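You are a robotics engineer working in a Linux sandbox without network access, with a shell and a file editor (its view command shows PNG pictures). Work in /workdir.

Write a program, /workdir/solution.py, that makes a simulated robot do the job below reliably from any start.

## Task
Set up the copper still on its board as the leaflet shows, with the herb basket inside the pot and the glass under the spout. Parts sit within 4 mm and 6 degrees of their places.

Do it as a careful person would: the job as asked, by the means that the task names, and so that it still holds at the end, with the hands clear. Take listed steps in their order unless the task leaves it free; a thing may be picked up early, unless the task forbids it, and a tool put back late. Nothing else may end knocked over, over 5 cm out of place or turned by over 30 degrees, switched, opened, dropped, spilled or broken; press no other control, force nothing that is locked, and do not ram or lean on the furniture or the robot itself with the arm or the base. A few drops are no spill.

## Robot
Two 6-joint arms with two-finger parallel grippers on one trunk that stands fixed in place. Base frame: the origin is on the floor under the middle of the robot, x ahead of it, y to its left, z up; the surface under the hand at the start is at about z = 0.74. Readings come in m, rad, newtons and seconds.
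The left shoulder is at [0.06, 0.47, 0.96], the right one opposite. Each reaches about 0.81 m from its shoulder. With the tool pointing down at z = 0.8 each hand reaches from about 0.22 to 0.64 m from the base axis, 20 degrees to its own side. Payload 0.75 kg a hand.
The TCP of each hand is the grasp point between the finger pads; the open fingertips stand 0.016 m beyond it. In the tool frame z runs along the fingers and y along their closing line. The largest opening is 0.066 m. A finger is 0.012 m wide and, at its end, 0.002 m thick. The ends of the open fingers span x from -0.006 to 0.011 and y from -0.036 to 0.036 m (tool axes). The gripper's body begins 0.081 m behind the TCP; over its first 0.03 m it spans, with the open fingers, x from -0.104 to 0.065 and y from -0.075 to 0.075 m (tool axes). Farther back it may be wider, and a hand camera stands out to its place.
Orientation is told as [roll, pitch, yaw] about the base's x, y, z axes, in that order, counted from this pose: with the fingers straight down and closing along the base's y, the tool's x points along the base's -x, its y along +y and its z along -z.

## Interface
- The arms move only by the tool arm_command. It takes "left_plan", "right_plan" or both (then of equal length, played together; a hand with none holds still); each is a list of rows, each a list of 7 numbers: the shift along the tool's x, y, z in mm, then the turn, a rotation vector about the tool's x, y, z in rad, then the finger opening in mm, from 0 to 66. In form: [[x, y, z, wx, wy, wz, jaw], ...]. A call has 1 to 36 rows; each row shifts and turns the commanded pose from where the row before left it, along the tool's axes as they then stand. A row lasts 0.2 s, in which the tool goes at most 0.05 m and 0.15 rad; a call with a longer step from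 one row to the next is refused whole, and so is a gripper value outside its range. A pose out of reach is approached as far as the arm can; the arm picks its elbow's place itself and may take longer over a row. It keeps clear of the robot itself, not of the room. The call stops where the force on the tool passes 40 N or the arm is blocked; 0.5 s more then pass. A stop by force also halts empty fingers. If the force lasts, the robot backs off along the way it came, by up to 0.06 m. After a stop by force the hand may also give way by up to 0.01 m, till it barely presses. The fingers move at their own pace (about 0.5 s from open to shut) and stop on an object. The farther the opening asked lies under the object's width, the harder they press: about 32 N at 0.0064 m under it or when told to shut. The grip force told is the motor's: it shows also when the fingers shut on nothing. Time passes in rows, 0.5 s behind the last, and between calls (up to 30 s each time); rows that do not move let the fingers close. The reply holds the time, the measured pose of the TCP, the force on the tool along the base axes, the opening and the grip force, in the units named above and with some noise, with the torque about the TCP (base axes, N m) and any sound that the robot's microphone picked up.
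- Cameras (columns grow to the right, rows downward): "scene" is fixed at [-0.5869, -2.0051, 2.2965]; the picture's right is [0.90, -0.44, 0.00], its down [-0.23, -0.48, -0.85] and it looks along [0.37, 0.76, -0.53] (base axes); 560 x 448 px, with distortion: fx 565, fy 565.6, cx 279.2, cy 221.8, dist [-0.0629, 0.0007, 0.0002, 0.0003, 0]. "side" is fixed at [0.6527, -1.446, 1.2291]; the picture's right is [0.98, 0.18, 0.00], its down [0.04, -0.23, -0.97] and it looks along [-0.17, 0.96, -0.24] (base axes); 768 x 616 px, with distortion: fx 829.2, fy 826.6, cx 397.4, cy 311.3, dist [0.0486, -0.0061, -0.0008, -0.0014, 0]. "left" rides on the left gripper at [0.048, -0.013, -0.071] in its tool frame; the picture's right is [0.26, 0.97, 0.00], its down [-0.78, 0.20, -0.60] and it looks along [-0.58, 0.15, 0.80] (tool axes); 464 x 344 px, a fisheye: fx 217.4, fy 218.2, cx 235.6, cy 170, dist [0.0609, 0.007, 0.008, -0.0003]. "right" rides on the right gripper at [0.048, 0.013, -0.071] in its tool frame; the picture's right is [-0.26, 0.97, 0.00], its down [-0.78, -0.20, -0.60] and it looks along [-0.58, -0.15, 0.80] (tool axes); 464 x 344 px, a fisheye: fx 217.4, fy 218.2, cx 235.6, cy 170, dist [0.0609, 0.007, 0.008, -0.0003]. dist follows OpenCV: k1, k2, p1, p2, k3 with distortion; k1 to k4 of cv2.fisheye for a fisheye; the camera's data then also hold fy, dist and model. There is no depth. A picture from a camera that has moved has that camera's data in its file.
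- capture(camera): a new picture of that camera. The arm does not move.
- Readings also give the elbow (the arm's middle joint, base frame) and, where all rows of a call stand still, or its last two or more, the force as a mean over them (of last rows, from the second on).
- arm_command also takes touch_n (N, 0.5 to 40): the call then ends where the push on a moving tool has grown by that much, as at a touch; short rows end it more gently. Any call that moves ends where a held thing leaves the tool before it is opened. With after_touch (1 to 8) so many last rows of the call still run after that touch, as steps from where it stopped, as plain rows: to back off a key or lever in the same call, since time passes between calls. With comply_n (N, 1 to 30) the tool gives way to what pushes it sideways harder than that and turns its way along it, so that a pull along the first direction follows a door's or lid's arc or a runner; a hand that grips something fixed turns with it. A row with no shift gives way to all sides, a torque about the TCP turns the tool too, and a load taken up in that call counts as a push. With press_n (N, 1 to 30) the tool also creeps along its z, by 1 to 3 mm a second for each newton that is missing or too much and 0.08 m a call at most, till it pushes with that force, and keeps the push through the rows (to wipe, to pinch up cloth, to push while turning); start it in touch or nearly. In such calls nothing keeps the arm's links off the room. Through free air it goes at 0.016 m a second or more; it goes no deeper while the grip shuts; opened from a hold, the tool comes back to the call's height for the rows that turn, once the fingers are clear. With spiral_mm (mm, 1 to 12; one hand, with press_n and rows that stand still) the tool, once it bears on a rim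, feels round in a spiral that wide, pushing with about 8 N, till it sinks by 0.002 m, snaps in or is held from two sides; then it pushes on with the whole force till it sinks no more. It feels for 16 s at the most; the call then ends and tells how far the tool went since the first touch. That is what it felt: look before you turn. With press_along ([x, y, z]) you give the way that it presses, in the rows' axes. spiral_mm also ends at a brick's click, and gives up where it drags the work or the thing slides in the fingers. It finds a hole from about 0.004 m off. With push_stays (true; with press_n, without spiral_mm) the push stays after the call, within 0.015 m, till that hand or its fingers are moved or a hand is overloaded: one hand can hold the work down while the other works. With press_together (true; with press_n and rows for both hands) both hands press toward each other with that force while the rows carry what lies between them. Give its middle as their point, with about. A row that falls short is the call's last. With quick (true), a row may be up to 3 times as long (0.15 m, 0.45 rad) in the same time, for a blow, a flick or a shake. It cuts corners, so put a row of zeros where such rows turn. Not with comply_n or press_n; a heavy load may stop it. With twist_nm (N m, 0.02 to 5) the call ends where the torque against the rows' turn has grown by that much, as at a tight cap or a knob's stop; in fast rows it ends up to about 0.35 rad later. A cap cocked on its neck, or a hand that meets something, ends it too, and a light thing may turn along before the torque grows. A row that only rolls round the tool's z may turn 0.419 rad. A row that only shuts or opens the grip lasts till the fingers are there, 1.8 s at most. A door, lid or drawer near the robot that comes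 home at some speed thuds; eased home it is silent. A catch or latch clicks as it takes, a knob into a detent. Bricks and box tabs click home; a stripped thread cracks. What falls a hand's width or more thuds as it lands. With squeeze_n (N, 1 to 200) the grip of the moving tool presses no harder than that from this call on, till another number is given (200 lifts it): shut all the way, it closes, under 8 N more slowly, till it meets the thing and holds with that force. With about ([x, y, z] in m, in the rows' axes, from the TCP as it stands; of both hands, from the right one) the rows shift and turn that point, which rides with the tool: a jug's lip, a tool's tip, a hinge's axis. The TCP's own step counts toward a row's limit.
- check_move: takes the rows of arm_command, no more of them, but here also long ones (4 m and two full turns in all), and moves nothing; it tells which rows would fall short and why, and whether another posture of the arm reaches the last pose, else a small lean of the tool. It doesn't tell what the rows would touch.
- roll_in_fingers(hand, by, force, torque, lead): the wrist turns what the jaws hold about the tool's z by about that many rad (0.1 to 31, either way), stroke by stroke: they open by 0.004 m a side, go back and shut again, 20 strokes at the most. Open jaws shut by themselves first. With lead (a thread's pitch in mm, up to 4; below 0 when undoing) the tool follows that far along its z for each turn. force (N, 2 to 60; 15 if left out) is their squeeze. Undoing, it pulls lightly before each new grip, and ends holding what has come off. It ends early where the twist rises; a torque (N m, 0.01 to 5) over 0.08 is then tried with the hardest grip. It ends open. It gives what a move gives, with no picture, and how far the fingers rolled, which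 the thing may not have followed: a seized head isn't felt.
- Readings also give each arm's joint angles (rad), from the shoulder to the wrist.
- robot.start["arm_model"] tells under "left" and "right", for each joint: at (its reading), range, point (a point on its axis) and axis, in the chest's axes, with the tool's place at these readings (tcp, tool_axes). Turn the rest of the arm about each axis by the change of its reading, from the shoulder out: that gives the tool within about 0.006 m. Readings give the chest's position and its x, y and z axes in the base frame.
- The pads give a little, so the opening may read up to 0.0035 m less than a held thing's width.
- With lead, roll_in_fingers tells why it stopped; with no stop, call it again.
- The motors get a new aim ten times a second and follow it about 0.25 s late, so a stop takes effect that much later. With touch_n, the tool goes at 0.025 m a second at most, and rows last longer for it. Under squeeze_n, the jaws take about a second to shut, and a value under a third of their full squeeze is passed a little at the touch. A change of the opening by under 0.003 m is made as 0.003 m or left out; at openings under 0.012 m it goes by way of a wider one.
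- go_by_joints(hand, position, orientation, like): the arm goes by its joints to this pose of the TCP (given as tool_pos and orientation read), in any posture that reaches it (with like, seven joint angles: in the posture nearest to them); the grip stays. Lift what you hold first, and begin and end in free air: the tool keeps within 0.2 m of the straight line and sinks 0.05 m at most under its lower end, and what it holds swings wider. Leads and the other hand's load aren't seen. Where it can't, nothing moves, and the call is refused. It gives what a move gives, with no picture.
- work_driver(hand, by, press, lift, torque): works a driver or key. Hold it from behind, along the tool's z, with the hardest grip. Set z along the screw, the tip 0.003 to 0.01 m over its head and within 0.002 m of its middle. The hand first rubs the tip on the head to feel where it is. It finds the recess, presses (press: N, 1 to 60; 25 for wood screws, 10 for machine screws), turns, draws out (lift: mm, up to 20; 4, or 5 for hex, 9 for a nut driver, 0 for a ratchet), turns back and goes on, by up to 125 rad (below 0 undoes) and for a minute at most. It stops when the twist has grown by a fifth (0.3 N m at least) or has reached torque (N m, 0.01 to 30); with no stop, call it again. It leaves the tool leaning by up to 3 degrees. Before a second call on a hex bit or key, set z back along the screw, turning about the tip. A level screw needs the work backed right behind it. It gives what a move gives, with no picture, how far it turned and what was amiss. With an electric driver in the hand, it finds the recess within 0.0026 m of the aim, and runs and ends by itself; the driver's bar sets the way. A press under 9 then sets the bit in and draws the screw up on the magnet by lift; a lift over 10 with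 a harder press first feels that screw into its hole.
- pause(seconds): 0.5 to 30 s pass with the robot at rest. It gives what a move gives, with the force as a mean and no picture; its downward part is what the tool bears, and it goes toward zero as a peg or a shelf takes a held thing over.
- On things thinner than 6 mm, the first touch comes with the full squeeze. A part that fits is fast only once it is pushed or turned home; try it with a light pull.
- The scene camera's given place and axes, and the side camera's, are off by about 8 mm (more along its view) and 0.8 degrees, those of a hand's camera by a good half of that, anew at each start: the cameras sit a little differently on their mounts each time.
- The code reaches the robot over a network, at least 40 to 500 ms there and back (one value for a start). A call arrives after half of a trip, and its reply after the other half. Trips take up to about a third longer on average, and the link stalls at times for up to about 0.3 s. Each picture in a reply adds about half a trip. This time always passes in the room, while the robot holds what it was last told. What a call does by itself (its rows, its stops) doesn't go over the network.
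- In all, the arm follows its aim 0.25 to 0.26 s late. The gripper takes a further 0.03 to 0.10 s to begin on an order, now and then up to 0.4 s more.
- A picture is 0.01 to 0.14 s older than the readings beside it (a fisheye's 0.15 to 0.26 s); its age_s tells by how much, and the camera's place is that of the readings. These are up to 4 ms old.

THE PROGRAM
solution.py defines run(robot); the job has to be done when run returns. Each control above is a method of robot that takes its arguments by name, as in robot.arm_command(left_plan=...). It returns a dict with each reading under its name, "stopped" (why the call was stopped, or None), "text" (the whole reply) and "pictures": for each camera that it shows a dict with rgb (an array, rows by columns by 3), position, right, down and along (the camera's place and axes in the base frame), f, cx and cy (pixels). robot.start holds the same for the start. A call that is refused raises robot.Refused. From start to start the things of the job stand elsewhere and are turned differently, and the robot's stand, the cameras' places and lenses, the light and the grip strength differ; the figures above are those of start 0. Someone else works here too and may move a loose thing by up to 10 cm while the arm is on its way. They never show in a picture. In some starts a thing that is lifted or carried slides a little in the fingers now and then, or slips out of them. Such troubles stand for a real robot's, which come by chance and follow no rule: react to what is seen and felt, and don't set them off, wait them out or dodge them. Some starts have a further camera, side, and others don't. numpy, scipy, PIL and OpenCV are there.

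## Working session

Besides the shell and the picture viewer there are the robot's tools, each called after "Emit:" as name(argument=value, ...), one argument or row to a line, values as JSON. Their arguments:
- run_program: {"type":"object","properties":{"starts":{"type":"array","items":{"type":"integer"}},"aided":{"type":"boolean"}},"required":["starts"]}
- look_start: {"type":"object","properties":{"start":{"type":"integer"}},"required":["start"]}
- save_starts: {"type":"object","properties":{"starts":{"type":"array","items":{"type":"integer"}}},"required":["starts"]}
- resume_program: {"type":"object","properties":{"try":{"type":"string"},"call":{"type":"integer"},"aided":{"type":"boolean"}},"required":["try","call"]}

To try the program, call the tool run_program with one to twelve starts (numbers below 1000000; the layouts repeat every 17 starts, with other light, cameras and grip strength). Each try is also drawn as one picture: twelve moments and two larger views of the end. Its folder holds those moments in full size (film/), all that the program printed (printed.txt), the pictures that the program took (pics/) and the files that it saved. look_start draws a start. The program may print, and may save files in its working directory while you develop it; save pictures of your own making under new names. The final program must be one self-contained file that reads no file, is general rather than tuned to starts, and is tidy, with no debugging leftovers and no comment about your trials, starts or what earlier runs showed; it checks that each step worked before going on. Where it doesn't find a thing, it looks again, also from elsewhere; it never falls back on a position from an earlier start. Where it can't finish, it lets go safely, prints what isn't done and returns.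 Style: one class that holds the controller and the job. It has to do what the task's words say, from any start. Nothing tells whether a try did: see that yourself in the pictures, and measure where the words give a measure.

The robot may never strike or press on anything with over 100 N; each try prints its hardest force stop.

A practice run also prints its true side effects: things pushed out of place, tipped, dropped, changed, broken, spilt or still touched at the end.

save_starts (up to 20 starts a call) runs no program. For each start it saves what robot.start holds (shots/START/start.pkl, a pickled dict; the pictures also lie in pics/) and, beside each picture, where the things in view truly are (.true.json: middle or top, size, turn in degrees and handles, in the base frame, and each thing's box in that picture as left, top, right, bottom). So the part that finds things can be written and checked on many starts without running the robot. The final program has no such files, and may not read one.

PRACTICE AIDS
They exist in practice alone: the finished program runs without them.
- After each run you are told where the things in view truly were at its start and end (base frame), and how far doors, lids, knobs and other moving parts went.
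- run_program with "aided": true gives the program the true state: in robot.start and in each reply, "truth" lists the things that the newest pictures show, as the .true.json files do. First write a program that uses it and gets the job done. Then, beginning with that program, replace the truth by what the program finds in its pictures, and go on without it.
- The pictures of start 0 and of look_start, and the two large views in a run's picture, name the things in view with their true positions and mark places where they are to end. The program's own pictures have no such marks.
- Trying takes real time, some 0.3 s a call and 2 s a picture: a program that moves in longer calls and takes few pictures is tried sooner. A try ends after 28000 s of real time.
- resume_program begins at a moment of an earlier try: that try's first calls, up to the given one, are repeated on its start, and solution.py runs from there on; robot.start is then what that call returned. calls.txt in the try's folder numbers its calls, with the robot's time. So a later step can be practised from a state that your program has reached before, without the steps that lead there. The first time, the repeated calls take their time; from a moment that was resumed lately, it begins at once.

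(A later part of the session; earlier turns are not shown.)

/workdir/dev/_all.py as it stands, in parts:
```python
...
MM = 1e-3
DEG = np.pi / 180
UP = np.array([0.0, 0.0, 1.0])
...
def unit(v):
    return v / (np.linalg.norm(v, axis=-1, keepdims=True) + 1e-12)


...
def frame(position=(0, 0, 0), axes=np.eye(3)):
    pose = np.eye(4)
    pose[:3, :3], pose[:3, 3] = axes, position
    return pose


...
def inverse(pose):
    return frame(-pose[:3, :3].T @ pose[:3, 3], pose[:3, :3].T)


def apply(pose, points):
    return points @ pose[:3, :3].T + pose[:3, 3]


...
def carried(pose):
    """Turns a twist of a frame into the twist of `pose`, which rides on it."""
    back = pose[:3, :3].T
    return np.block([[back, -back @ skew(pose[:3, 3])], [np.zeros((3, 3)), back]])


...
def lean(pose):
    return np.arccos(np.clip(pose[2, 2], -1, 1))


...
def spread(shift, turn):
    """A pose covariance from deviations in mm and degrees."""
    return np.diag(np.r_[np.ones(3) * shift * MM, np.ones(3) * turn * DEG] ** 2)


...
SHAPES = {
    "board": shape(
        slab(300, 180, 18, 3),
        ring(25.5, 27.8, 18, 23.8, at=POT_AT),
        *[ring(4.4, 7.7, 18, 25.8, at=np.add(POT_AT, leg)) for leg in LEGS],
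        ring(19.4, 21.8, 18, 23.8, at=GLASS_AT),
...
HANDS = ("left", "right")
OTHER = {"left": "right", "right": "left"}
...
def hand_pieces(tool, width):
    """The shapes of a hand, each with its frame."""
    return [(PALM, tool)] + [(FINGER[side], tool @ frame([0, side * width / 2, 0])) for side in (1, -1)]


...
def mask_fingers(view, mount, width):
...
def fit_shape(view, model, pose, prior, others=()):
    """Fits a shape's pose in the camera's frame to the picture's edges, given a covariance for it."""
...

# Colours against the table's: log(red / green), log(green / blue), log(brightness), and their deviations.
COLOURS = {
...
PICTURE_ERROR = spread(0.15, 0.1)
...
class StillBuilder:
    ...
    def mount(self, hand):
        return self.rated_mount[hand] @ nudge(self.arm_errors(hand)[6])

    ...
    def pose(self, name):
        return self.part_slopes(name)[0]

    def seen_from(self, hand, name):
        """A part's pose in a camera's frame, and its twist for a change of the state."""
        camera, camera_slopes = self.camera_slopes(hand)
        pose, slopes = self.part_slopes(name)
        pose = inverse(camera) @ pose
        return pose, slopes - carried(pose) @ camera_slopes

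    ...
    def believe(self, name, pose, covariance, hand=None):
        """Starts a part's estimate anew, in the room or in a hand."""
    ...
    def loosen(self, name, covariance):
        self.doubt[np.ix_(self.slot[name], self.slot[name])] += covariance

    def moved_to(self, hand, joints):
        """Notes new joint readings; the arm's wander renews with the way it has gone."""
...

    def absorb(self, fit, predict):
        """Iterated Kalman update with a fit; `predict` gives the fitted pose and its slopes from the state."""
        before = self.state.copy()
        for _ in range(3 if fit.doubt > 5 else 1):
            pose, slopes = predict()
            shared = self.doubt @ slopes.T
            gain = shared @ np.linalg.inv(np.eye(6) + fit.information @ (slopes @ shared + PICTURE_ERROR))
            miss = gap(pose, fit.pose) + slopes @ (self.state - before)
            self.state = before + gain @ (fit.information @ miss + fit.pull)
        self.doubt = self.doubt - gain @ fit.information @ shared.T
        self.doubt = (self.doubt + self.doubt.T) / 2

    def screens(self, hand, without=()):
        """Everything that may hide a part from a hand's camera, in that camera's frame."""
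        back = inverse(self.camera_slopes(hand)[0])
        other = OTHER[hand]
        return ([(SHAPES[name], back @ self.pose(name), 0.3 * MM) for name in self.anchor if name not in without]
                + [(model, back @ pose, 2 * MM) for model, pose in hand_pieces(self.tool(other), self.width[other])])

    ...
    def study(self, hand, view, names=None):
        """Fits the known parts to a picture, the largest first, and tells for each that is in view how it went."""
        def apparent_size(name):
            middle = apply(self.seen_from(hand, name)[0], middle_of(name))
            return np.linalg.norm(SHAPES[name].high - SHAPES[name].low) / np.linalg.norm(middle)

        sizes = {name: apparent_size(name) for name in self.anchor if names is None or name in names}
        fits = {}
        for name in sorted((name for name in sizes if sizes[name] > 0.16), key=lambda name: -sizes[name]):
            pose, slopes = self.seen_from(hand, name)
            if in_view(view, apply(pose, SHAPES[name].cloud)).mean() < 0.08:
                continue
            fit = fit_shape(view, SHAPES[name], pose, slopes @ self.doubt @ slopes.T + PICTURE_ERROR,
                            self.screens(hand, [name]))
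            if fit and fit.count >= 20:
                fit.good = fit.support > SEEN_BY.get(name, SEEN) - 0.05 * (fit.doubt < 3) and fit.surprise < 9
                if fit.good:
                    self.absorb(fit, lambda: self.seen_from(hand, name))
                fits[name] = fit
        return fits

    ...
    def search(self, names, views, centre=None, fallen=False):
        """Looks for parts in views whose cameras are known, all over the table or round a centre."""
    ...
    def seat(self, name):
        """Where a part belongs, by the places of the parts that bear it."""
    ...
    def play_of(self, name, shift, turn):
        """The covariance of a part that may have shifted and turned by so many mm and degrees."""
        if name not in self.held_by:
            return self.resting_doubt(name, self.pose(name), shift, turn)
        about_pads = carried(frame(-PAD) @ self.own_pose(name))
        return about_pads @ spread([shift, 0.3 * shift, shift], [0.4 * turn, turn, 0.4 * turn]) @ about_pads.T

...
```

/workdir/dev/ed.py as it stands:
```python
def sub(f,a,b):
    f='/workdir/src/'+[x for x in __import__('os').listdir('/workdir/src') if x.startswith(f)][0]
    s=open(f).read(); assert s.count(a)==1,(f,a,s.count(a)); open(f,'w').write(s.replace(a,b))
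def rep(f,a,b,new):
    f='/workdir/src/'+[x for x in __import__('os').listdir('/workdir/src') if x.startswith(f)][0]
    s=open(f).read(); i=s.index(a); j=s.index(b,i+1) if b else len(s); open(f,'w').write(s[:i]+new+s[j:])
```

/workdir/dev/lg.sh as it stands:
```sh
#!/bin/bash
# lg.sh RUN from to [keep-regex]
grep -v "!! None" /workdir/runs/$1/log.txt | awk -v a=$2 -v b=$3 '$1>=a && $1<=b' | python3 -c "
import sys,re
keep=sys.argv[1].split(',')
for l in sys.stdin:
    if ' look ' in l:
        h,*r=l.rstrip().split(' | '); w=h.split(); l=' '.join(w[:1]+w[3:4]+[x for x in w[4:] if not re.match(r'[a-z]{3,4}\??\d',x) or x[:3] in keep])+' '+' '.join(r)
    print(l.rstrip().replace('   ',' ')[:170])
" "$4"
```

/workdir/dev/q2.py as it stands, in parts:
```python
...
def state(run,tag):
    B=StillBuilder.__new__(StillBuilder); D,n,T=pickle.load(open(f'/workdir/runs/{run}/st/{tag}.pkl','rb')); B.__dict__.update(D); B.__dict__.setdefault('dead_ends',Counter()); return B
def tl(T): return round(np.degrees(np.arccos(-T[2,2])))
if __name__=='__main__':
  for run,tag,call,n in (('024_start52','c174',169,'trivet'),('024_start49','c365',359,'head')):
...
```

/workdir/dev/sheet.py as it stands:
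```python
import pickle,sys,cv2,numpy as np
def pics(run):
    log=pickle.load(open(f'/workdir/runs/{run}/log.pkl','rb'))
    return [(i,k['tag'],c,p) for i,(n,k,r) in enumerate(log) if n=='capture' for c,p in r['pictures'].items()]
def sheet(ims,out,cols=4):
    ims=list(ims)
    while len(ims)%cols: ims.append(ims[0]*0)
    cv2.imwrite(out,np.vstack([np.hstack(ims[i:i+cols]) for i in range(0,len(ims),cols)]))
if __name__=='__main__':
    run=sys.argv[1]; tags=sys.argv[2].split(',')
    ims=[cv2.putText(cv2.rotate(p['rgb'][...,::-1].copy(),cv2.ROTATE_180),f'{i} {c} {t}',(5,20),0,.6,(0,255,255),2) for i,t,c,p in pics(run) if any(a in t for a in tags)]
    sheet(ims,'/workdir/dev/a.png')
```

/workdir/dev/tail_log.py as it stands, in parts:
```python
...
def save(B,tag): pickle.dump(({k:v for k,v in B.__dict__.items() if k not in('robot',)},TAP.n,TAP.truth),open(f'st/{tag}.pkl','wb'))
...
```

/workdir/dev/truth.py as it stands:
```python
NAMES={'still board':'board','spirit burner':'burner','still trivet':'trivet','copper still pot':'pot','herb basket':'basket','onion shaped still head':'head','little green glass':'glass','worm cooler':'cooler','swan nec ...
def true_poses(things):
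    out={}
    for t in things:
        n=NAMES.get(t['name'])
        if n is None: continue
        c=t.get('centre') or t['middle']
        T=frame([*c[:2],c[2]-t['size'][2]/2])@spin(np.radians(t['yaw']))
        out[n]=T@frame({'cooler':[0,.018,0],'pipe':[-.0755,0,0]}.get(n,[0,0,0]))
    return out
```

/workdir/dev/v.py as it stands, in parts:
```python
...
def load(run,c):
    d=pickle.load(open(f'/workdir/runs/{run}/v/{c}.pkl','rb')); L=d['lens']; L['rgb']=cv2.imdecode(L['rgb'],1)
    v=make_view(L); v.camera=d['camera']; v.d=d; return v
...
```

```bash
cd /workdir/dev; export OMP_NUM_THREADS=1 OPENBLAS_NUM_THREADS=1; ./lg.sh 032_start151 655 700 the,pip | grep -v watch; ./lg.sh 025_start61 0 2000 the,pip | grep -v watch | tail -22; ./lg.sh 025_start59 0 2000 the,pip | grep -v watch | tail -14
```

```text
655 l pipe80 ther84 grip (-2.1 2.1 37.6) w32.3 seat (-0.8 -0.2 23.9) lean 0.3 true z1060 tilt 5 d(-0.3 -4.4 0.1)
656 r pipe61/6 ther?33 grip (-2.3 2.4 37.6) w32.3 seat (-0.3 -0.5 23.8) lean 0.3 true z1060 tilt 5 d(0.1 -4.6 0.1)
657 l pipe84 ther85 grip (-2.7 2.9 37.7) w32.3 seat (0.2 -0.4 23.7) lean 0.8 true z1060 tilt 5 d(0.6 -4.5 -0.1)
658 r pipe85/5 ther54 grip (-1.0 1.0 37.6) w32.3 seat (-2.3 0.4 23.9) lean 0.5 true z1060 tilt 5 d(-1.9 -3.7 0.1)
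660 l pipe83 ther81 grip (-1.1 1.1 37.6) w32.3 seat (-1.2 0.5 23.2) lean 0.3 true z1059 tilt 5 d(-1.8 -3.7 0.5)
661 r pipe89 ther64 grip (-1.2 1.1 37.6) w32.3 seat (-1.0 0.3 23.3) lean 0.0 true z1059 tilt 5 d(-1.6 -3.9 0.6)
663 l pipe81 ther80 grip (-1.2 1.2 37.6) w32.3 seat (-1.6 0.7 23.2) lean 0.5 true z1059 tilt 5 d(-2.2 -3.5 0.4)
664 r pipe91 ther62 grip (-1.3 1.2 37.5) w32.3 seat (-1.4 0.5 23.3) lean 0.2 true z1060 tilt 5 d(-2.0 -3.7 -0.5)
669 l pipe85 ther78 grip (-1.4 1.3 37.5) w32.3 seat (-0.7 0.7 26.4) lean 0.2 true z1062 tilt 5 d(-1.3 -3.4 0.6)
670 r pipe92 ther60 grip (-1.4 1.3 37.5) w32.3 seat (-0.4 0.6 26.5) lean 0.6 true z1062 tilt 5 d(-1.0 -3.6 0.7)
672 l pipe83 ther82 grip (-1.5 1.4 37.5) w32.3 seat (-1.4 0.6 23.7) lean 0.2 true z1060 tilt 5 d(-1.0 -4.6 -0.0)
673 r pipe92 ther68 grip (-1.6 1.4 37.5) w32.3 seat (-1.2 0.5 23.8) lean 0.3 true z1060 tilt 5 d(-0.8 -4.7 0.0)
673 t1090 LOWER left thermometer
675 l pipe87 ther91 grip (-1.9 1.7 37.6) w32.3 seat (-1.3 -0.1 11.4) lean 0.9 true z1048 tilt 4 d(-0.9 -4.3 -0.3)
676 r pipe91 ther68 grip (-1.5 1.3 37.5) w32.3 seat (-1.7 0.0 11.6) lean 0.4 true z1048 tilt 4 d(-1.3 -4.2 -0.2)
678 l pipe89 ther90 grip (-1.9 1.7 37.5) w32.3 seat (0.2 0.2 7.7) lean 0.6 true z1044 tilt 5 d(-0.5 -4.1 -0.1)
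679 r pipe91 ther62 grip (-1.5 1.2 37.5) w32.3 seat (-0.2 0.3 7.8) lean 0.2 true z1044 tilt 5 d(-0.8 -3.9 0.0)
681 l pipe88 ther87 grip (-1.7 1.4 37.6) w32.3 seat (0.4 -0.4 1.7) lean 0.5 true z1038 tilt 5 d(-1.2 -3.6 -0.1)
682 r pipe92 ther64 grip (-1.1 0.7 37.5) w32.3 seat (-0.5 -0.1 1.8) lean 0.6 true z1038 tilt 5 d(-2.1 -3.3 0.1)
682 t1095 LET_GO left thermometer
683 t1097 jaw l 46 -> 46.3 F 0.0
684 l pipe88 ther77 seat (-1.6 0.4 -1.2) lean 2.6 true z1036 tilt 6 d(-2.1 -3.9 -1.0)
685 t1100 INSPECT thermometer
686 l pipe89 ther80 seat (-0.6 0.0 0.4) lean 2.6 true z1036 tilt 6 d(-1.1 -4.2 0.7)
687 r pipe92 ther86 seat (0.3 -0.1 0.2) lean 3.2 true z1036 tilt 6 d(-0.3 -4.4 0.5)
687 t1100 ===== review wall 1344
690 l pipe91 ther79
692 l pipe94
694 t1124  drive r 1 err (-1.9 -1.5 -5.9) 0.8deg F(-3.5 0.2 -8.3)
695 r pipe83 ther78
697 r pipe89 ther80
697 t1131 ALLDONE
698 t1132 jaw l 66 -> 65.9 F 0.0
699 t1134 jaw r 66 -> 65.5 F 0.0
700 t1139 END wall 1372 mem 429
699 l pipe88 ther74 grip (0.1 0.4 36.5) w32.4 seat (0.6 -0.1 23.9) lean 0.2 true z1059 tilt 1 d(3.3 -0.8 1.7)
699 t1380 LOWER right thermometer
701 r pipe88 ther96 grip (-0.0 0.2 36.5) w32.4 seat (0.1 0.2 15.3) lean 0.6 true z1051 tilt 1 d(3.8 -0.5 1.1)
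702 l pipe88 ther70 grip (0.1 0.4 36.6) w32.4 seat (0.2 0.2 15.2) lean 0.7 true z1051 tilt 1 d(3.9 -0.5 1.0)
704 r pipe89 ther94 grip (-0.1 0.1 36.6) w32.4 seat (0.1 -0.2 6.3) lean 0.1 true z1042 tilt 1 d(4.8 -0.9 1.1)
705 l pipe88 ther71 grip (-0.1 0.3 36.6) w32.4 seat (0.1 -0.2 6.3) lean 0.3 true z1042 tilt 1 d(4.8 -0.9 1.0)
707 r pipe89 ther98 grip (-0.2 0.0 36.5) w32.4 seat (0.5 0.3 0.7) lean 0.5 true z1036 tilt 1 d(5.2 -0.4 1.4)
708 l pipe89 grip (-0.2 0.0 36.5) w32.4 seat (0.5 0.3 0.7) lean 0.5 true z1036 tilt 1 d(5.2 -0.4 1.4)
708 t1386 LET_GO right thermometer
709 t1388 jaw r 46 -> 46.4 F 0.0
710 r pipe91 ther89 seat (0.8 0.6 0.5) lean 3.5 true z1036 tilt 5 d(4.5 -0.1 1.3)
711 t1391 INSPECT thermometer
712 r pipe87 ther89 seat (0.9 0.6 0.8) lean 3.8 true z1036 tilt 5 d(4.5 -0.1 1.5)
713 l pipe88 ther78 seat (0.6 0.3 0.7) lean 3.4 true z1036 tilt 5 d(4.3 -0.4 1.4)
713 t1391 ===== review wall 1601
716 l pipe64 ther68
719 l pipe87 ther66
722 r pipe84 ther77
724 r pipe93 ther78
725 t1436 jaw l 66 -> 65.5 F 0.1
726 t1437 jaw r 66 -> 65.9 F 0.1
727 t1442 END wall 1634 mem 425
608 t1393 LET_GO right thermometer
609 t1396 jaw r 46 -> 46.2 F 0.0
610 r pipe89 ther87 seat (0.6 0.3 0.5) lean 3.8 true z1036 tilt 4 d(0.1 -2.6 0.3)
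611 t1398 INSPECT thermometer
612 r pipe83 ther79 seat (0.9 0.5 0.6) lean 3.4 true z1036 tilt 4 d(0.3 -2.5 0.4)
613 l pipe90 ther87 seat (0.8 0.2 0.6) lean 3.2 true z1036 tilt 4 d(0.2 -2.8 0.4)
613 t1398 ===== review wall 1494
616 l pipe82 ther83
618 l pipe88 ther85
621 r pipe83
624 r pipe72 ther71
625 t1441 jaw l 66 -> 66.0 F 0.1
626 t1442 jaw r 66 -> 66.0 F 0.1
627 t1449 END wall 1525 mem 417
```

```bash
cd /workdir/dev; export OMP_NUM_THREADS=1 OPENBLAS_NUM_THREADS=1; python v.py 032_start151 672:thermometer:25:5 673:thermometer:25:8 686:thermometer:25:6 687:thermometer:25:8 687n:thermometer:25:8 673n:thermometer:25:8; ./lg.sh 032_start151 612 654 the,pip | grep -v "watch\|drive"; cat th2.py
```

```text
612 l pipe85 ther80 grip (-4.7 0.0 37.9) w32.3 seat (-0.1 -0.1 23.5) lean 0.1 true z1060 tilt 6 d(0.4 -4.2 -0.3)
613 r pipe86 ther85 grip (-4.6 0.0 37.9) w32.3 seat (-0.3 -0.1 23.7) lean 0.1 true z1060 tilt 6 d(0.2 -4.3 -0.1)
613 t1019 LOWER left thermometer
615 l pipe88 ther78 grip (-4.7 0.1 38.1) w32.3 seat (-0.4 0.4 15.6) lean 0.3 true z1052 tilt 6 d(0.1 -3.8 -0.3)
616 r pipe90 ther77 grip (-4.4 0.1 38.0) w32.3 seat (-0.7 0.4 15.8) lean 0.3 true z1052 tilt 6 d(-0.2 -3.8 -0.0)
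618 l pipe88 ther82 grip (-4.5 0.1 38.0) w32.3 seat (-0.7 0.3 7.4) lean 0.2 true z1044 tilt 6 d(-0.2 -3.9 -0.5)
619 r pipe90 grip (-4.5 0.1 38.0) w32.3 seat (-0.7 0.3 7.4) lean 0.2 true z1044 tilt 6 d(-0.2 -3.9 -0.5)
621 l pipe90 ther84 grip (-5.1 0.0 38.0) w32.3 seat (0.3 0.2 5.5) lean 0.2 true z1042 tilt 6 d(0.8 -3.9 -0.3)
622 r pipe89 grip (-5.1 0.0 38.0) w32.3 seat (0.3 0.2 5.5) lean 0.2 true z1042 tilt 6 d(0.8 -3.9 -0.3)
622 t1024 LET_GO left thermometer
623 t1026 jaw l 46 -> 46.3 F 0.1
624 l pipe91 ther94 seat (0.5 0.1 0.8) lean 5.9 true z1036 tilt 6 d(-0.0 -3.0 1.0)
625 t1028 INSPECT thermometer
626 l pipe88 ther78 seat (0.9 -0.2 1.0) lean 5.8 true z1036 tilt 6 d(0.4 -3.4 1.2)
627 r pipe90 ther80 seat (1.7 -0.4 0.4) lean 5.7 true z1036 tilt 6 d(1.1 -3.5 0.6)
627 t1028 PICK left thermometer tilt 55 at (0.0 0.0 36.5) from (46.4 2.9 103.7) q (0.8 0.3 1.5 0.1 0.5 -0.3)
630 l pipe88 ther72 seat (1.3 -0.0 0.5) lean 5.7 true z1036 tilt 6 d(0.7 -3.2 0.8)
632 l pipe81 ther86 seat (1.3 0.0 0.7) lean 5.7 true z1036 tilt 6 d(0.6 -3.2 0.9)
635 l pipe83 ther84 seat (1.3 0.0 0.6) lean 5.8 true z1036 tilt 6 d(0.7 -3.2 0.9)
640 l pipe84 ther80 seat (1.3 0.0 0.7) lean 5.8 true z1036 tilt 6 d(0.7 -3.2 0.9)
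641 t1053 jaw l 0 -> 32.3 F 33.0
643 l pipe86 ther86 grip (-1.5 1.7 37.5) w32.3 seat (-0.9 0.6 39.1) lean 5.2 true z1075 tilt 5 d(-0.5 -2.6 0.3)
643 t1055 INSERT left thermometer
645 l pipe84 ther83 grip (-2.1 2.3 37.5) w32.3 seat (0.6 -0.3 35.7) lean 0.1 true z1072 tilt 5 d(-0.0 -4.5 -0.1)
647 r pipe?26 ther61 grip (-2.1 2.2 37.5) w32.3 seat (0.7 -0.9 36.8) lean 0.5 true z1073 tilt 5 d(1.1 -5.1 0.0)
649 l pipe84 ther82 grip (-2.3 2.4 37.5) w32.3 seat (-1.4 -0.3 28.2) lean 0.2 true z1065 tilt 5 d(0.0 -4.4 -0.5)
652 r pipe82 ther68 grip (-2.0 2.1 37.5) w32.3 seat (-1.2 -0.0 29.6) lean 0.5 true z1066 tilt 5 d(0.2 -4.2 -0.3)
from q2 import *
import re
rows=[]
for f in sorted(glob.glob('/workdir/runs/02[24567]_*/log.txt')+glob.glob('/workdir/runs/030_*/log.txt')):
    L=open(f).read().split('\n'); run=f.split('/')[-2]
    for i,l in enumerate(L):
        m=re.search(r'^(\d+) .*LET_GO (\w+) thermometer',l)
        if m:
            b=[x for x in L[i-3:i] if ' look ' in x][-1]; a=[x for x in L[i:i+9] if ' look ' in x][:2]
            try:
                s=np.array(re.search(r'seat \(([^)]*)\)',b)[1].split(),float); t0=int(re.search(r'tilt (\d+)',b)[1]); t1=int(re.search(r'tilt (\d+)',a[0])[1]); t2=int(re.search(r'tilt (\d+)',a[1])[1]); z=int(re.search(r'true z(\d+)',b)[1])
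            except Exception: continue
            d=pickle.load(open(f'/workdir/runs/{run}/v/{b.split()[0]}.pkl','rb')); T=d['tools'][m[2]]; P=d['poses']['thermometer']
            g=apply(inverse(P)@T,PAD)*1e3; side=T[:3,1]; fw=unit(np.cross(side,UP)); fw*=np.sign(fw@T[:3,2])
            rows.append((s[2],z,round(s@side,1),round(s@fw,1),tl(T),round(float(g@(P[:3,:3].T@fw)),1),round(g[2],1),t0,t1,t2,run[-8:]))
print('dz truez side fwd tilt gripfwd gripz t0 t1 t2')
for r in sorted(rows,key=lambda r:(r[-2]>1,r[0])): print(*r)
```

View /workdir/dev/a.png

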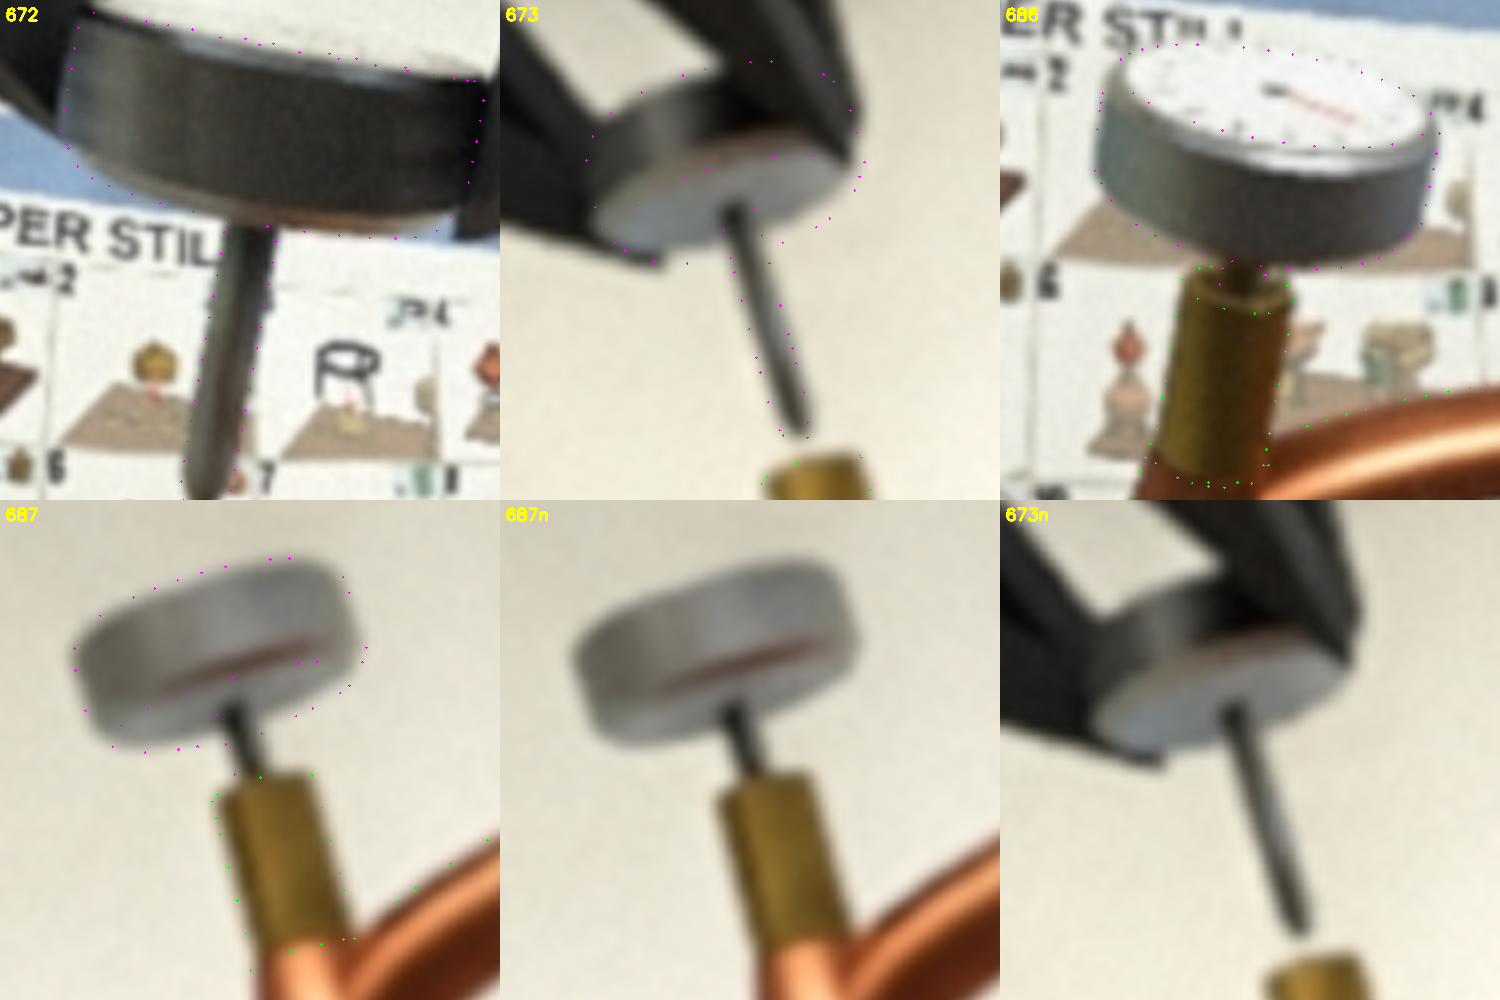

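```bash
cd /workdir/dev; export OMP_NUM_THREADS=1 OPENBLAS_NUM_THREADS=1; cat > th3.py <<'E'
from q2 import *
import re,os
rows=[]
for f in sorted(glob.glob('/workdir/runs/02[4567]_*/log.txt')+glob.glob('/workdir/runs/03*/log.txt')):
    run=f.split('/')[-2]; free=0; ep=0
    for l in open(f):
        if re.search(r'LET_GO \w+ thermometer',l): free=1; ep+=1
        if re.search(r'jaw . 0 ->',l): free=0
        if free and ' look ' in l and ' ther' in l:
            c=l.split()[0]; d=pickle.load(open(f'/workdir/runs/{run}/v/{c}.pkl','rb'))
            if 'thermometer' in d['truth'] and 'thermometer' in d['poses'] and abs(d['truth']['thermometer'][0]['centre'][2]-1.057)<.002: rows.append((run,ep,c))
pickle.dump(rows,open('th_rows.pkl','wb')); print(len(rows),len({r[:2] for r in rows}))
E
python th3.py
cat > th4.py <<'E'
from q2 import *
rows=pickle.load(open('th_rows.pkl','rb')); out=[]; n='thermometer'
for run,ep,c in rows:
    v=load(run,c); d=v.d; mask_fingers(v,d['mount'],d['width'][d['hand']]); back=inverse(v.camera); o=OTHER[d['hand']]
    others=[(SHAPES[m],back@Q,.0003) for m,Q in d['poses'].items() if m!=n]+[(m,back@p,.002) for m,p in hand_pieces(d['tools'][o],d['width'][o])]
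    P=d['poses'][n]; mid=apply(P,UP*.03); U=frame(mid-UP*.03); A=carried(frame(-UP*.025))
    f=fit_shape(v,SHAPES[n],back@U,A@spread([1.5,1.5,1],[4,4,.01])@A.T,others)
    if not f: continue
    Q=v.camera@f.pose; w=mid-v.camera[:3,3]; fw=unit(w*[1,1,0]); sd=np.cross(UP,fw)
    out.append(dict(run=run,ep=ep,c=int(c),dist=np.linalg.norm(w),dip=np.degrees(np.arcsin(-unit(w)[2])),az=np.degrees(np.arctan2(fw[1],fw[0])),sup=f.support,cnt=f.count,cross=np.degrees(Q[:3,2]@sd),along=np.degrees(Q[:3,2]@fw),true=d['truth'][n][0]['tilt'],est=np.degrees(lean(P)),up=Q[:3,2]))
pickle.dump(out,open('th_out.pkl','wb'))
E
time python th4.py; cat > th5.py <<'E'
import pickle,numpy as np
np.set_printoptions(precision=1,suppress=True,linewidth=190)
O=pickle.load(open('th_out.pkl','rb')); G=lambda k,S:np.array([o[k] for o in S])
for d0,d1 in ((0,.095),(.095,.125),(.125,.16),(.16,.22),(.22,1)):
  for p0,p1 in ((-90,-3),(-3,8),(8,20),(20,35),(35,90)):
    S=[o for o in O if d0<=o['dist']<d1 and p0<=o['dip']<p1 and o['sup']>.55]; Z=[o for o in S if o['true']==0]; L=[o for o in S if o['true']>3]
    if len(S)>3: print(f'd{d0} dip{p0}',len(Z),len(L),*(['| zero: cross',np.array([G('cross',Z).mean(),G('cross',Z).std()]),'along',np.array([G('along',Z).mean(),G('along',Z).std(),abs(G('along',Z)).max()])] if Z else []),*(['| leaning err',np.percentile(np.hypot(G('cross',L),G('along',L))-G('true',L),[0,10,50,90,100])] if L else []))
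E
python th5.py
```

```text
852 122
d0 dip-90 8 5 | zero: cross [-0.   0.2] along [-0.8  0.5  2.1] | leaning err [-1.2 -0.9 -0.   1.5  1.9]
d0 dip-3 9 16 | zero: cross [0.1 0.2] along [-0.6  0.9  1.8] | leaning err [-5.8 -5.3 -1.2 -0.3 -0.3]
d0 dip8 10 25 | zero: cross [0.1 0.4] along [0.6 1.5 4.8] | leaning err [-3.4 -2.3 -0.2  0.5  2.1]
d0 dip20 1 2 | zero: cross [-0.5  0. ] along [0.3 0.  0.3] | leaning err [-1.1 -1.  -0.8 -0.5 -0.5]
d0.095 dip-90 2 3 | zero: cross [-0.5  0. ] along [-1.4  0.4  1.8] | leaning err [-2.6 -2.3 -1.1 -1.  -1. ]
d0.095 dip-3 5 23 | zero: cross [0.1 0.1] along [0.4 0.5 0.9] | leaning err [-5.9 -5.4 -4.5 -0.2  0.1]
d0.095 dip8 38 58 | zero: cross [0.  0.3] along [0.4 1.4 6.1] | leaning err [-4.8 -2.8 -0.4  0.6  3.1]
d0.095 dip20 10 24 | zero: cross [0.1 0.3] along [0.5 0.1 0.7] | leaning err [-2.6 -2.1 -0.7  0.4  0.8]
d0.125 dip-90 4 2 | zero: cross [0.  0.4] along [-0.6  0.4  0.9] | leaning err [-1.  -0.9 -0.6 -0.3 -0.2]
d0.125 dip-3 9 8 | zero: cross [-0.   0.8] along [0.2 1.6 2.6] | leaning err [-4.3 -3.7 -0.6  0.1  0.6]
d0.125 dip8 16 45 | zero: cross [0.1 0.5] along [1.6 2.1 7.2] | leaning err [-2.8 -1.9 -0.9  2.1  4.6]
d0.125 dip20 44 51 | zero: cross [-0.2  0.8] along [0.6 0.8 2.2] | leaning err [-3.8 -2.2 -0.8  0.2  1.5]
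d0.16 dip-90 36 16 | zero: cross [-0.   0.4] along [-0.5  0.3  1.1] | leaning err [-1.7 -1.2 -0.3  1.4  1.6]
d0.16 dip-3 9 10 | zero: cross [0.3 0.4] along [-0.5  1.   1.6] | leaning err [-4.7 -3.4 -1.7 -0.1  0.3]
d0.16 dip8 6 3 | zero: cross [-0.3  0.5] along [-0.1  1.1  1.6] | leaning err [-1.9 -1.6 -0.7 -0.6 -0.6]
d0.16 dip20 18 26 | zero: cross [-1.4  1.6] along [-0.3  2.   3.7] | leaning err [-4.2 -3.6 -2.2  1.6  3.7]
d0.16 dip35 0 22 | leaning err [-5.  -3.8 -2.6 -0.3  1.4]
d0.22 dip-90 93 30 | zero: cross [-0.1  1. ] along [-0.5  1.6  4.4] | leaning err [-5.4 -4.2 -1.7  0.2  1.5]
d0.22 dip-3 12 23 | zero: cross [0.3 0.2] along [-0.3  0.5  1. ] | leaning err [-5.3 -4.5 -3.6 -1.8 -1.6]
real	0m45.684s
user	0m45.952s
sys	0m0.462s
```

```bash
cd /workdir/dev; export OMP_NUM_THREADS=1 OPENBLAS_NUM_THREADS=1; sed -i "s#glob.glob('/workdir/runs/030_\*/log.txt')#glob.glob('/workdir/runs/03*/log.txt')#" th2.py; python th2.py > a.txt; python - <<'E'
import numpy as np,pickle
from collections import Counter,defaultdict
R=[l.split() for l in open('/workdir/dev/a.txt')][1:]
T=defaultdict(list)
for r in R: T[int(r[7])].append(int(r[9]))
for k in sorted(T): print('in hand',k,len(T[k]),sorted(Counter(T[k]).items()))
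T=defaultdict(list)
for r in R: T[int(r[4])//15*15].append((int(r[7]),int(r[9])))
for k in sorted(T): a=np.array(T[k]); print('grasp tilt',k,len(a),'in hand mean',a[:,0].mean().round(1),'after>3',(a[:,1]>3).mean().round(2))
T=defaultdict(list)
for r in R: T[int(r[1])].append((int(r[7]),int(r[9])))
for k in sorted(T): a=np.array(T[k]); print('z',k,len(a),'after>3',(a[:,1]>3).mean().round(2),'of those upright in hand',(a[a[:,0]<2,1]>3).mean().round(2),(a[:,0]<2).sum())
O=pickle.load(open('/workdir/dev/th_out.pkl','rb')); E=defaultdict(list)
for o in O: E[o['run'],o['ep']].append(o['true'])
print([(k,v) for k,v in E.items() if max(v)!=min(v)])
E
```

```text
in hand 0 52 [(0, 28), (2, 3), (3, 7), (4, 4), (5, 7), (6, 1), (7, 2)]
in hand 1 48 [(0, 25), (2, 4), (3, 1), (4, 3), (5, 8), (6, 3), (7, 3), (180, 1)]
in hand 2 12 [(0, 1), (2, 2), (4, 2), (5, 2), (6, 4), (7, 1)]
in hand 3 2 [(5, 1), (7, 1)]
in hand 4 1 [(7, 1)]
in hand 5 7 [(5, 2), (6, 4), (7, 1)]
in hand 6 11 [(2, 1), (6, 8), (7, 2)]
in hand 7 1 [(7, 1)]
grasp tilt 15 2 in hand mean 0.5 after>3 0.0
grasp tilt 30 15 in hand mean 0.5 after>3 0.33
grasp tilt 45 73 in hand mean 1.9 after>3 0.56
grasp tilt 60 36 in hand mean 1.0 after>3 0.39
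grasp tilt 75 2 in hand mean 0.5 after>3 0.5
grasp tilt 90 6 in hand mean 0.7 after>3 0.17
z 1034 1 after>3 1.0 of those upright in hand 1.0 1
z 1036 78 after>3 0.47 of those upright in hand 0.37 65
z 1037 18 after>3 0.33 of those upright in hand 0.23 13
z 1038 15 after>3 0.47 of those upright in hand 0.2 10
z 1039 8 after>3 0.5 of those upright in hand 0.2 5
z 1040 10 after>3 0.5 of those upright in hand 0.2 5
z 1041 3 after>3 0.33 of those upright in hand 0.0 1
z 1042 1 after>3 1.0 of those upright in hand nan 0
[(('031_start130', 6), [5, 5, 5, 5, 5, 5, 3])]<stdin>:12: RuntimeWarning: Mean of empty slice.
numpy/_core/_methods.py:144: RuntimeWarning: invalid value encountered in scalar divide
  ret = ret.dtype.type(ret / rcount)
```

```bash
cd /workdir/dev; export OMP_NUM_THREADS=1 OPENBLAS_NUM_THREADS=1; python - <<'E'
from ed import *
sub('6a','''    def absorb(self, fit, predict):''','''    def absorb(self, fit, predict, error=PICTURE_ERROR):''')
sub('6a','''(slopes @ shared + PICTURE_ERROR))''','''(slopes @ shared + error))''')
sub('6a','''            fit = fit_shape(view, SHAPES[name], pose, slopes @ self.doubt @ slopes.T + PICTURE_ERROR,
                            self.screens(hand, [name]))
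''','''            error = PICTURE_ERROR + (dial_error(pose) if name == "thermometer" else 0)
            fit = fit_shape(view, SHAPES[name], pose, slopes @ self.doubt @ slopes.T + error,
                            self.screens(hand, [name]))
''')
sub('6a','''self.absorb(fit, lambda: self.seen_from(hand, name))''','''self.absorb(fit, lambda: self.seen_from(hand, name), error)''')
sub('4','''# Colours against the table's''','''def dial_error(pose):
    """The covariance by which a picture misleads about the thermometer's lean toward the camera."""
    axis = unit(np.cross(UP, inverse(pose)[:3, 3]))
    twist = np.r_[np.cross(DIAL, axis), axis] * DIAL_ERROR
    return np.outer(twist, twist)


DIAL, DIAL_ERROR = UP * 36 * MM, 3 * DEG

# Colours against the table's''')
E
cat > th6.py <<'E'
import lib
from q2 import *
import re,os
n='thermometer'; eps=[]
for f in sorted(glob.glob('/workdir/runs/02[4567]_*/log.txt')+glob.glob('/workdir/runs/03*/log.txt')):
    run=f.split('/')[-2]; cur=None
    for l in open(f):
        if re.search(r'INSERT \w+ thermometer',l):
            c=int(l.split()[0]); cur=dict(run=run,c=c,hand=l.split()[3],ev=[('look',c)]) if os.path.exists(f'/workdir/runs/{run}/st/c{c}.pkl') else None
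            if cur: eps.append(cur)
        elif cur:
            if ' look ' in l: cur['ev'].append(('look',int(l.split()[0])))
            elif 'LOWER' in l: cur['ev'].append(('lower',0))
            elif 'LET_GO' in l: cur['ev'].append(('go',0))
            elif 'PICK' in l or 'FAIL' in l or 'END' in l: cur=None
eps=[e for e in eps if ('go',0) in e['ev']]
def replay(e):
    B=state(e['run'],f"c{e['c']}"); B.gain=dict.fromkeys(HANDS,1.); h=e['hand']; B.loosen(n,B.play_of(n,.5,5)); res=[]; low=False; k=0; errs=[]
    for what,c in e['ev']:
        if what=='lower': low=True; continue
        if what=='go':
            res+=[np.degrees(lean(B.pose(n))),true]; P=B.pose(n); B.believe(n,frame([*P[:2,3],B.seat(n)[2,3]]),spread(1.5,4)); continue
        v=load(e['run'],c); d=v.d
        for g in HANDS: B.moved_to(g,d['joints'][g])
        B.width=dict(d['width']); mask_fingers(v,B.mount(d['hand']),B.width[d['hand']])
        if n in B.held_by:
            if d['hand']==h: B.loosen(n,B.play_of(n,1,1) if low else B.play_of(n,.5,1.5) if c<e['c']+4 else B.play_of(n,.1,.3))
        else:
            k+=1
            if k==2: B.loosen(n,spread(1.5,4)/2)
            if k==4: res+=[np.degrees(lean(B.pose(n)))]; B.loosen(n,spread(.7,.7))
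        F=B.study(d['hand'],v,[n,'pipe','head','board','cooler'])
        if n in d['truth']: true=d['truth'][n][0]['tilt']
    if k<4: res+=[np.degrees(lean(B.pose(n)))]
    return res+[np.degrees(lean(B.pose(n))),true]
if __name__=='__main__':
  for err in sys.argv[1:]:
    lib.DIAL_ERROR=float(err)*DEG; R=np.array([replay(e) for e in eps]); np.save(f'th6_{err}.npy',R); R=R[R[:,4]<20]
    print(err,len(R),'in hand err',np.percentile(R[:,0]-R[:,1],[0,5,50,95,100]),'inspect',np.percentile(R[:,2]-R[:,4],[0,5,50,95,100]),'review',np.percentile(R[:,3]-R[:,4],[0,5,50,95,100]),flush=True)
E
time (python th6.py 0 6 > a.txt 2>&1 & python th6.py 3 1.5; wait; cat a.txt)
```

```text
Traceback (most recent call last):
  File "/workdir/dev/th6.py", line 38, in <module>
    lib.DIAL_ERROR=float(err)*DEG; R=np.array([replay(e) for e in eps]); np.save(f'th6_{err}.npy',R); R=R[R[:,4]<20]
                                               ~~~~~~^^^
  File "/workdir/dev/th6.py", line 23, in replay
    v=load(e['run'],c); d=v.d
  File "/workdir/dev/v.py", line 4, in load
    d=pickle.load(open(f'/workdir/runs/{run}/v/{c}.pkl','rb')); L=d['lens']; L['rgb']=cv2.imdecode(L['rgb'],1)
                  ~~~~^^^^^^^^^^^^^^^^^^^^^^^^^^^^^^^^^^^^^^^
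FileNotFoundError: [Errno 2] No such file or directory: '/workdir/runs/031_start126/v/603.pkl'Traceback (most recent call last):
  File "/workdir/dev/th6.py", line 38, in <module>
    lib.DIAL_ERROR=float(err)*DEG; R=np.array([replay(e) for e in eps]); np.save(f'th6_{err}.npy',R); R=R[R[:,4]<20]
                                               ~~~~~~^^^
  File "/workdir/dev/th6.py", line 23, in replay
    v=load(e['run'],c); d=v.d
  File "/workdir/dev/v.py", line 4, in load
    d=pickle.load(open(f'/workdir/runs/{run}/v/{c}.pkl','rb')); L=d['lens']; L['rgb']=cv2.imdecode(L['rgb'],1)
                  ~~~~^^^^^^^^^^^^^^^^^^^^^^^^^^^^^^^^^^^^^^^
FileNotFoundError: [Errno 2] No such file or directory: '/workdir/runs/031_start126/v/603.pkl'

real	0m56.428s
user	1m43.337s
sys	0m0.778s
```

```bash
cd /workdir/dev; export OMP_NUM_THREADS=1 OPENBLAS_NUM_THREADS=1; sed -i "s#^eps=\[e for e in eps if ('go',0) in e\['ev'\]\]#eps=[e for e in eps if ('go',0) in e['ev'] and os.path.exists(f\"/workdir/runs/{e['run']}/v/{e['c']}.pkl\")]#" th6.py; time (python th6.py 0 6 > a.txt 2>&1 & python th6.py 3 1.5; wait; cat a.txt)
```

```text
3 77 in hand err [-5.34 -3.14 -0.39  0.77  2.43] inspect [-3.36 -2.34  0.06  1.5   2.32] review [-3.36 -2.14  0.04  1.14  2.32]
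1.5 77 in hand err [-5.75 -4.79 -0.47  0.91  4.82] inspect [-3.05 -2.08  0.07  1.34  5.23] review [-3.05 -1.55  0.09  1.07  5.23]
0 77 in hand err [-5.85 -4.82 -0.41  0.54  5.44] inspect [-2.6  -1.91  0.08  1.58  6.72] review [-2.52 -1.65  0.16  1.12  6.72]
6 77 in hand err [-4.21 -2.32 -0.17  0.98  1.42] inspect [-4.43 -2.87  0.06  0.92  2.11] review [-4.43 -2.87  0.14  0.8   1.6 ]
real	2m37.837s
user	4m55.760s
sys	0m1.161s
```

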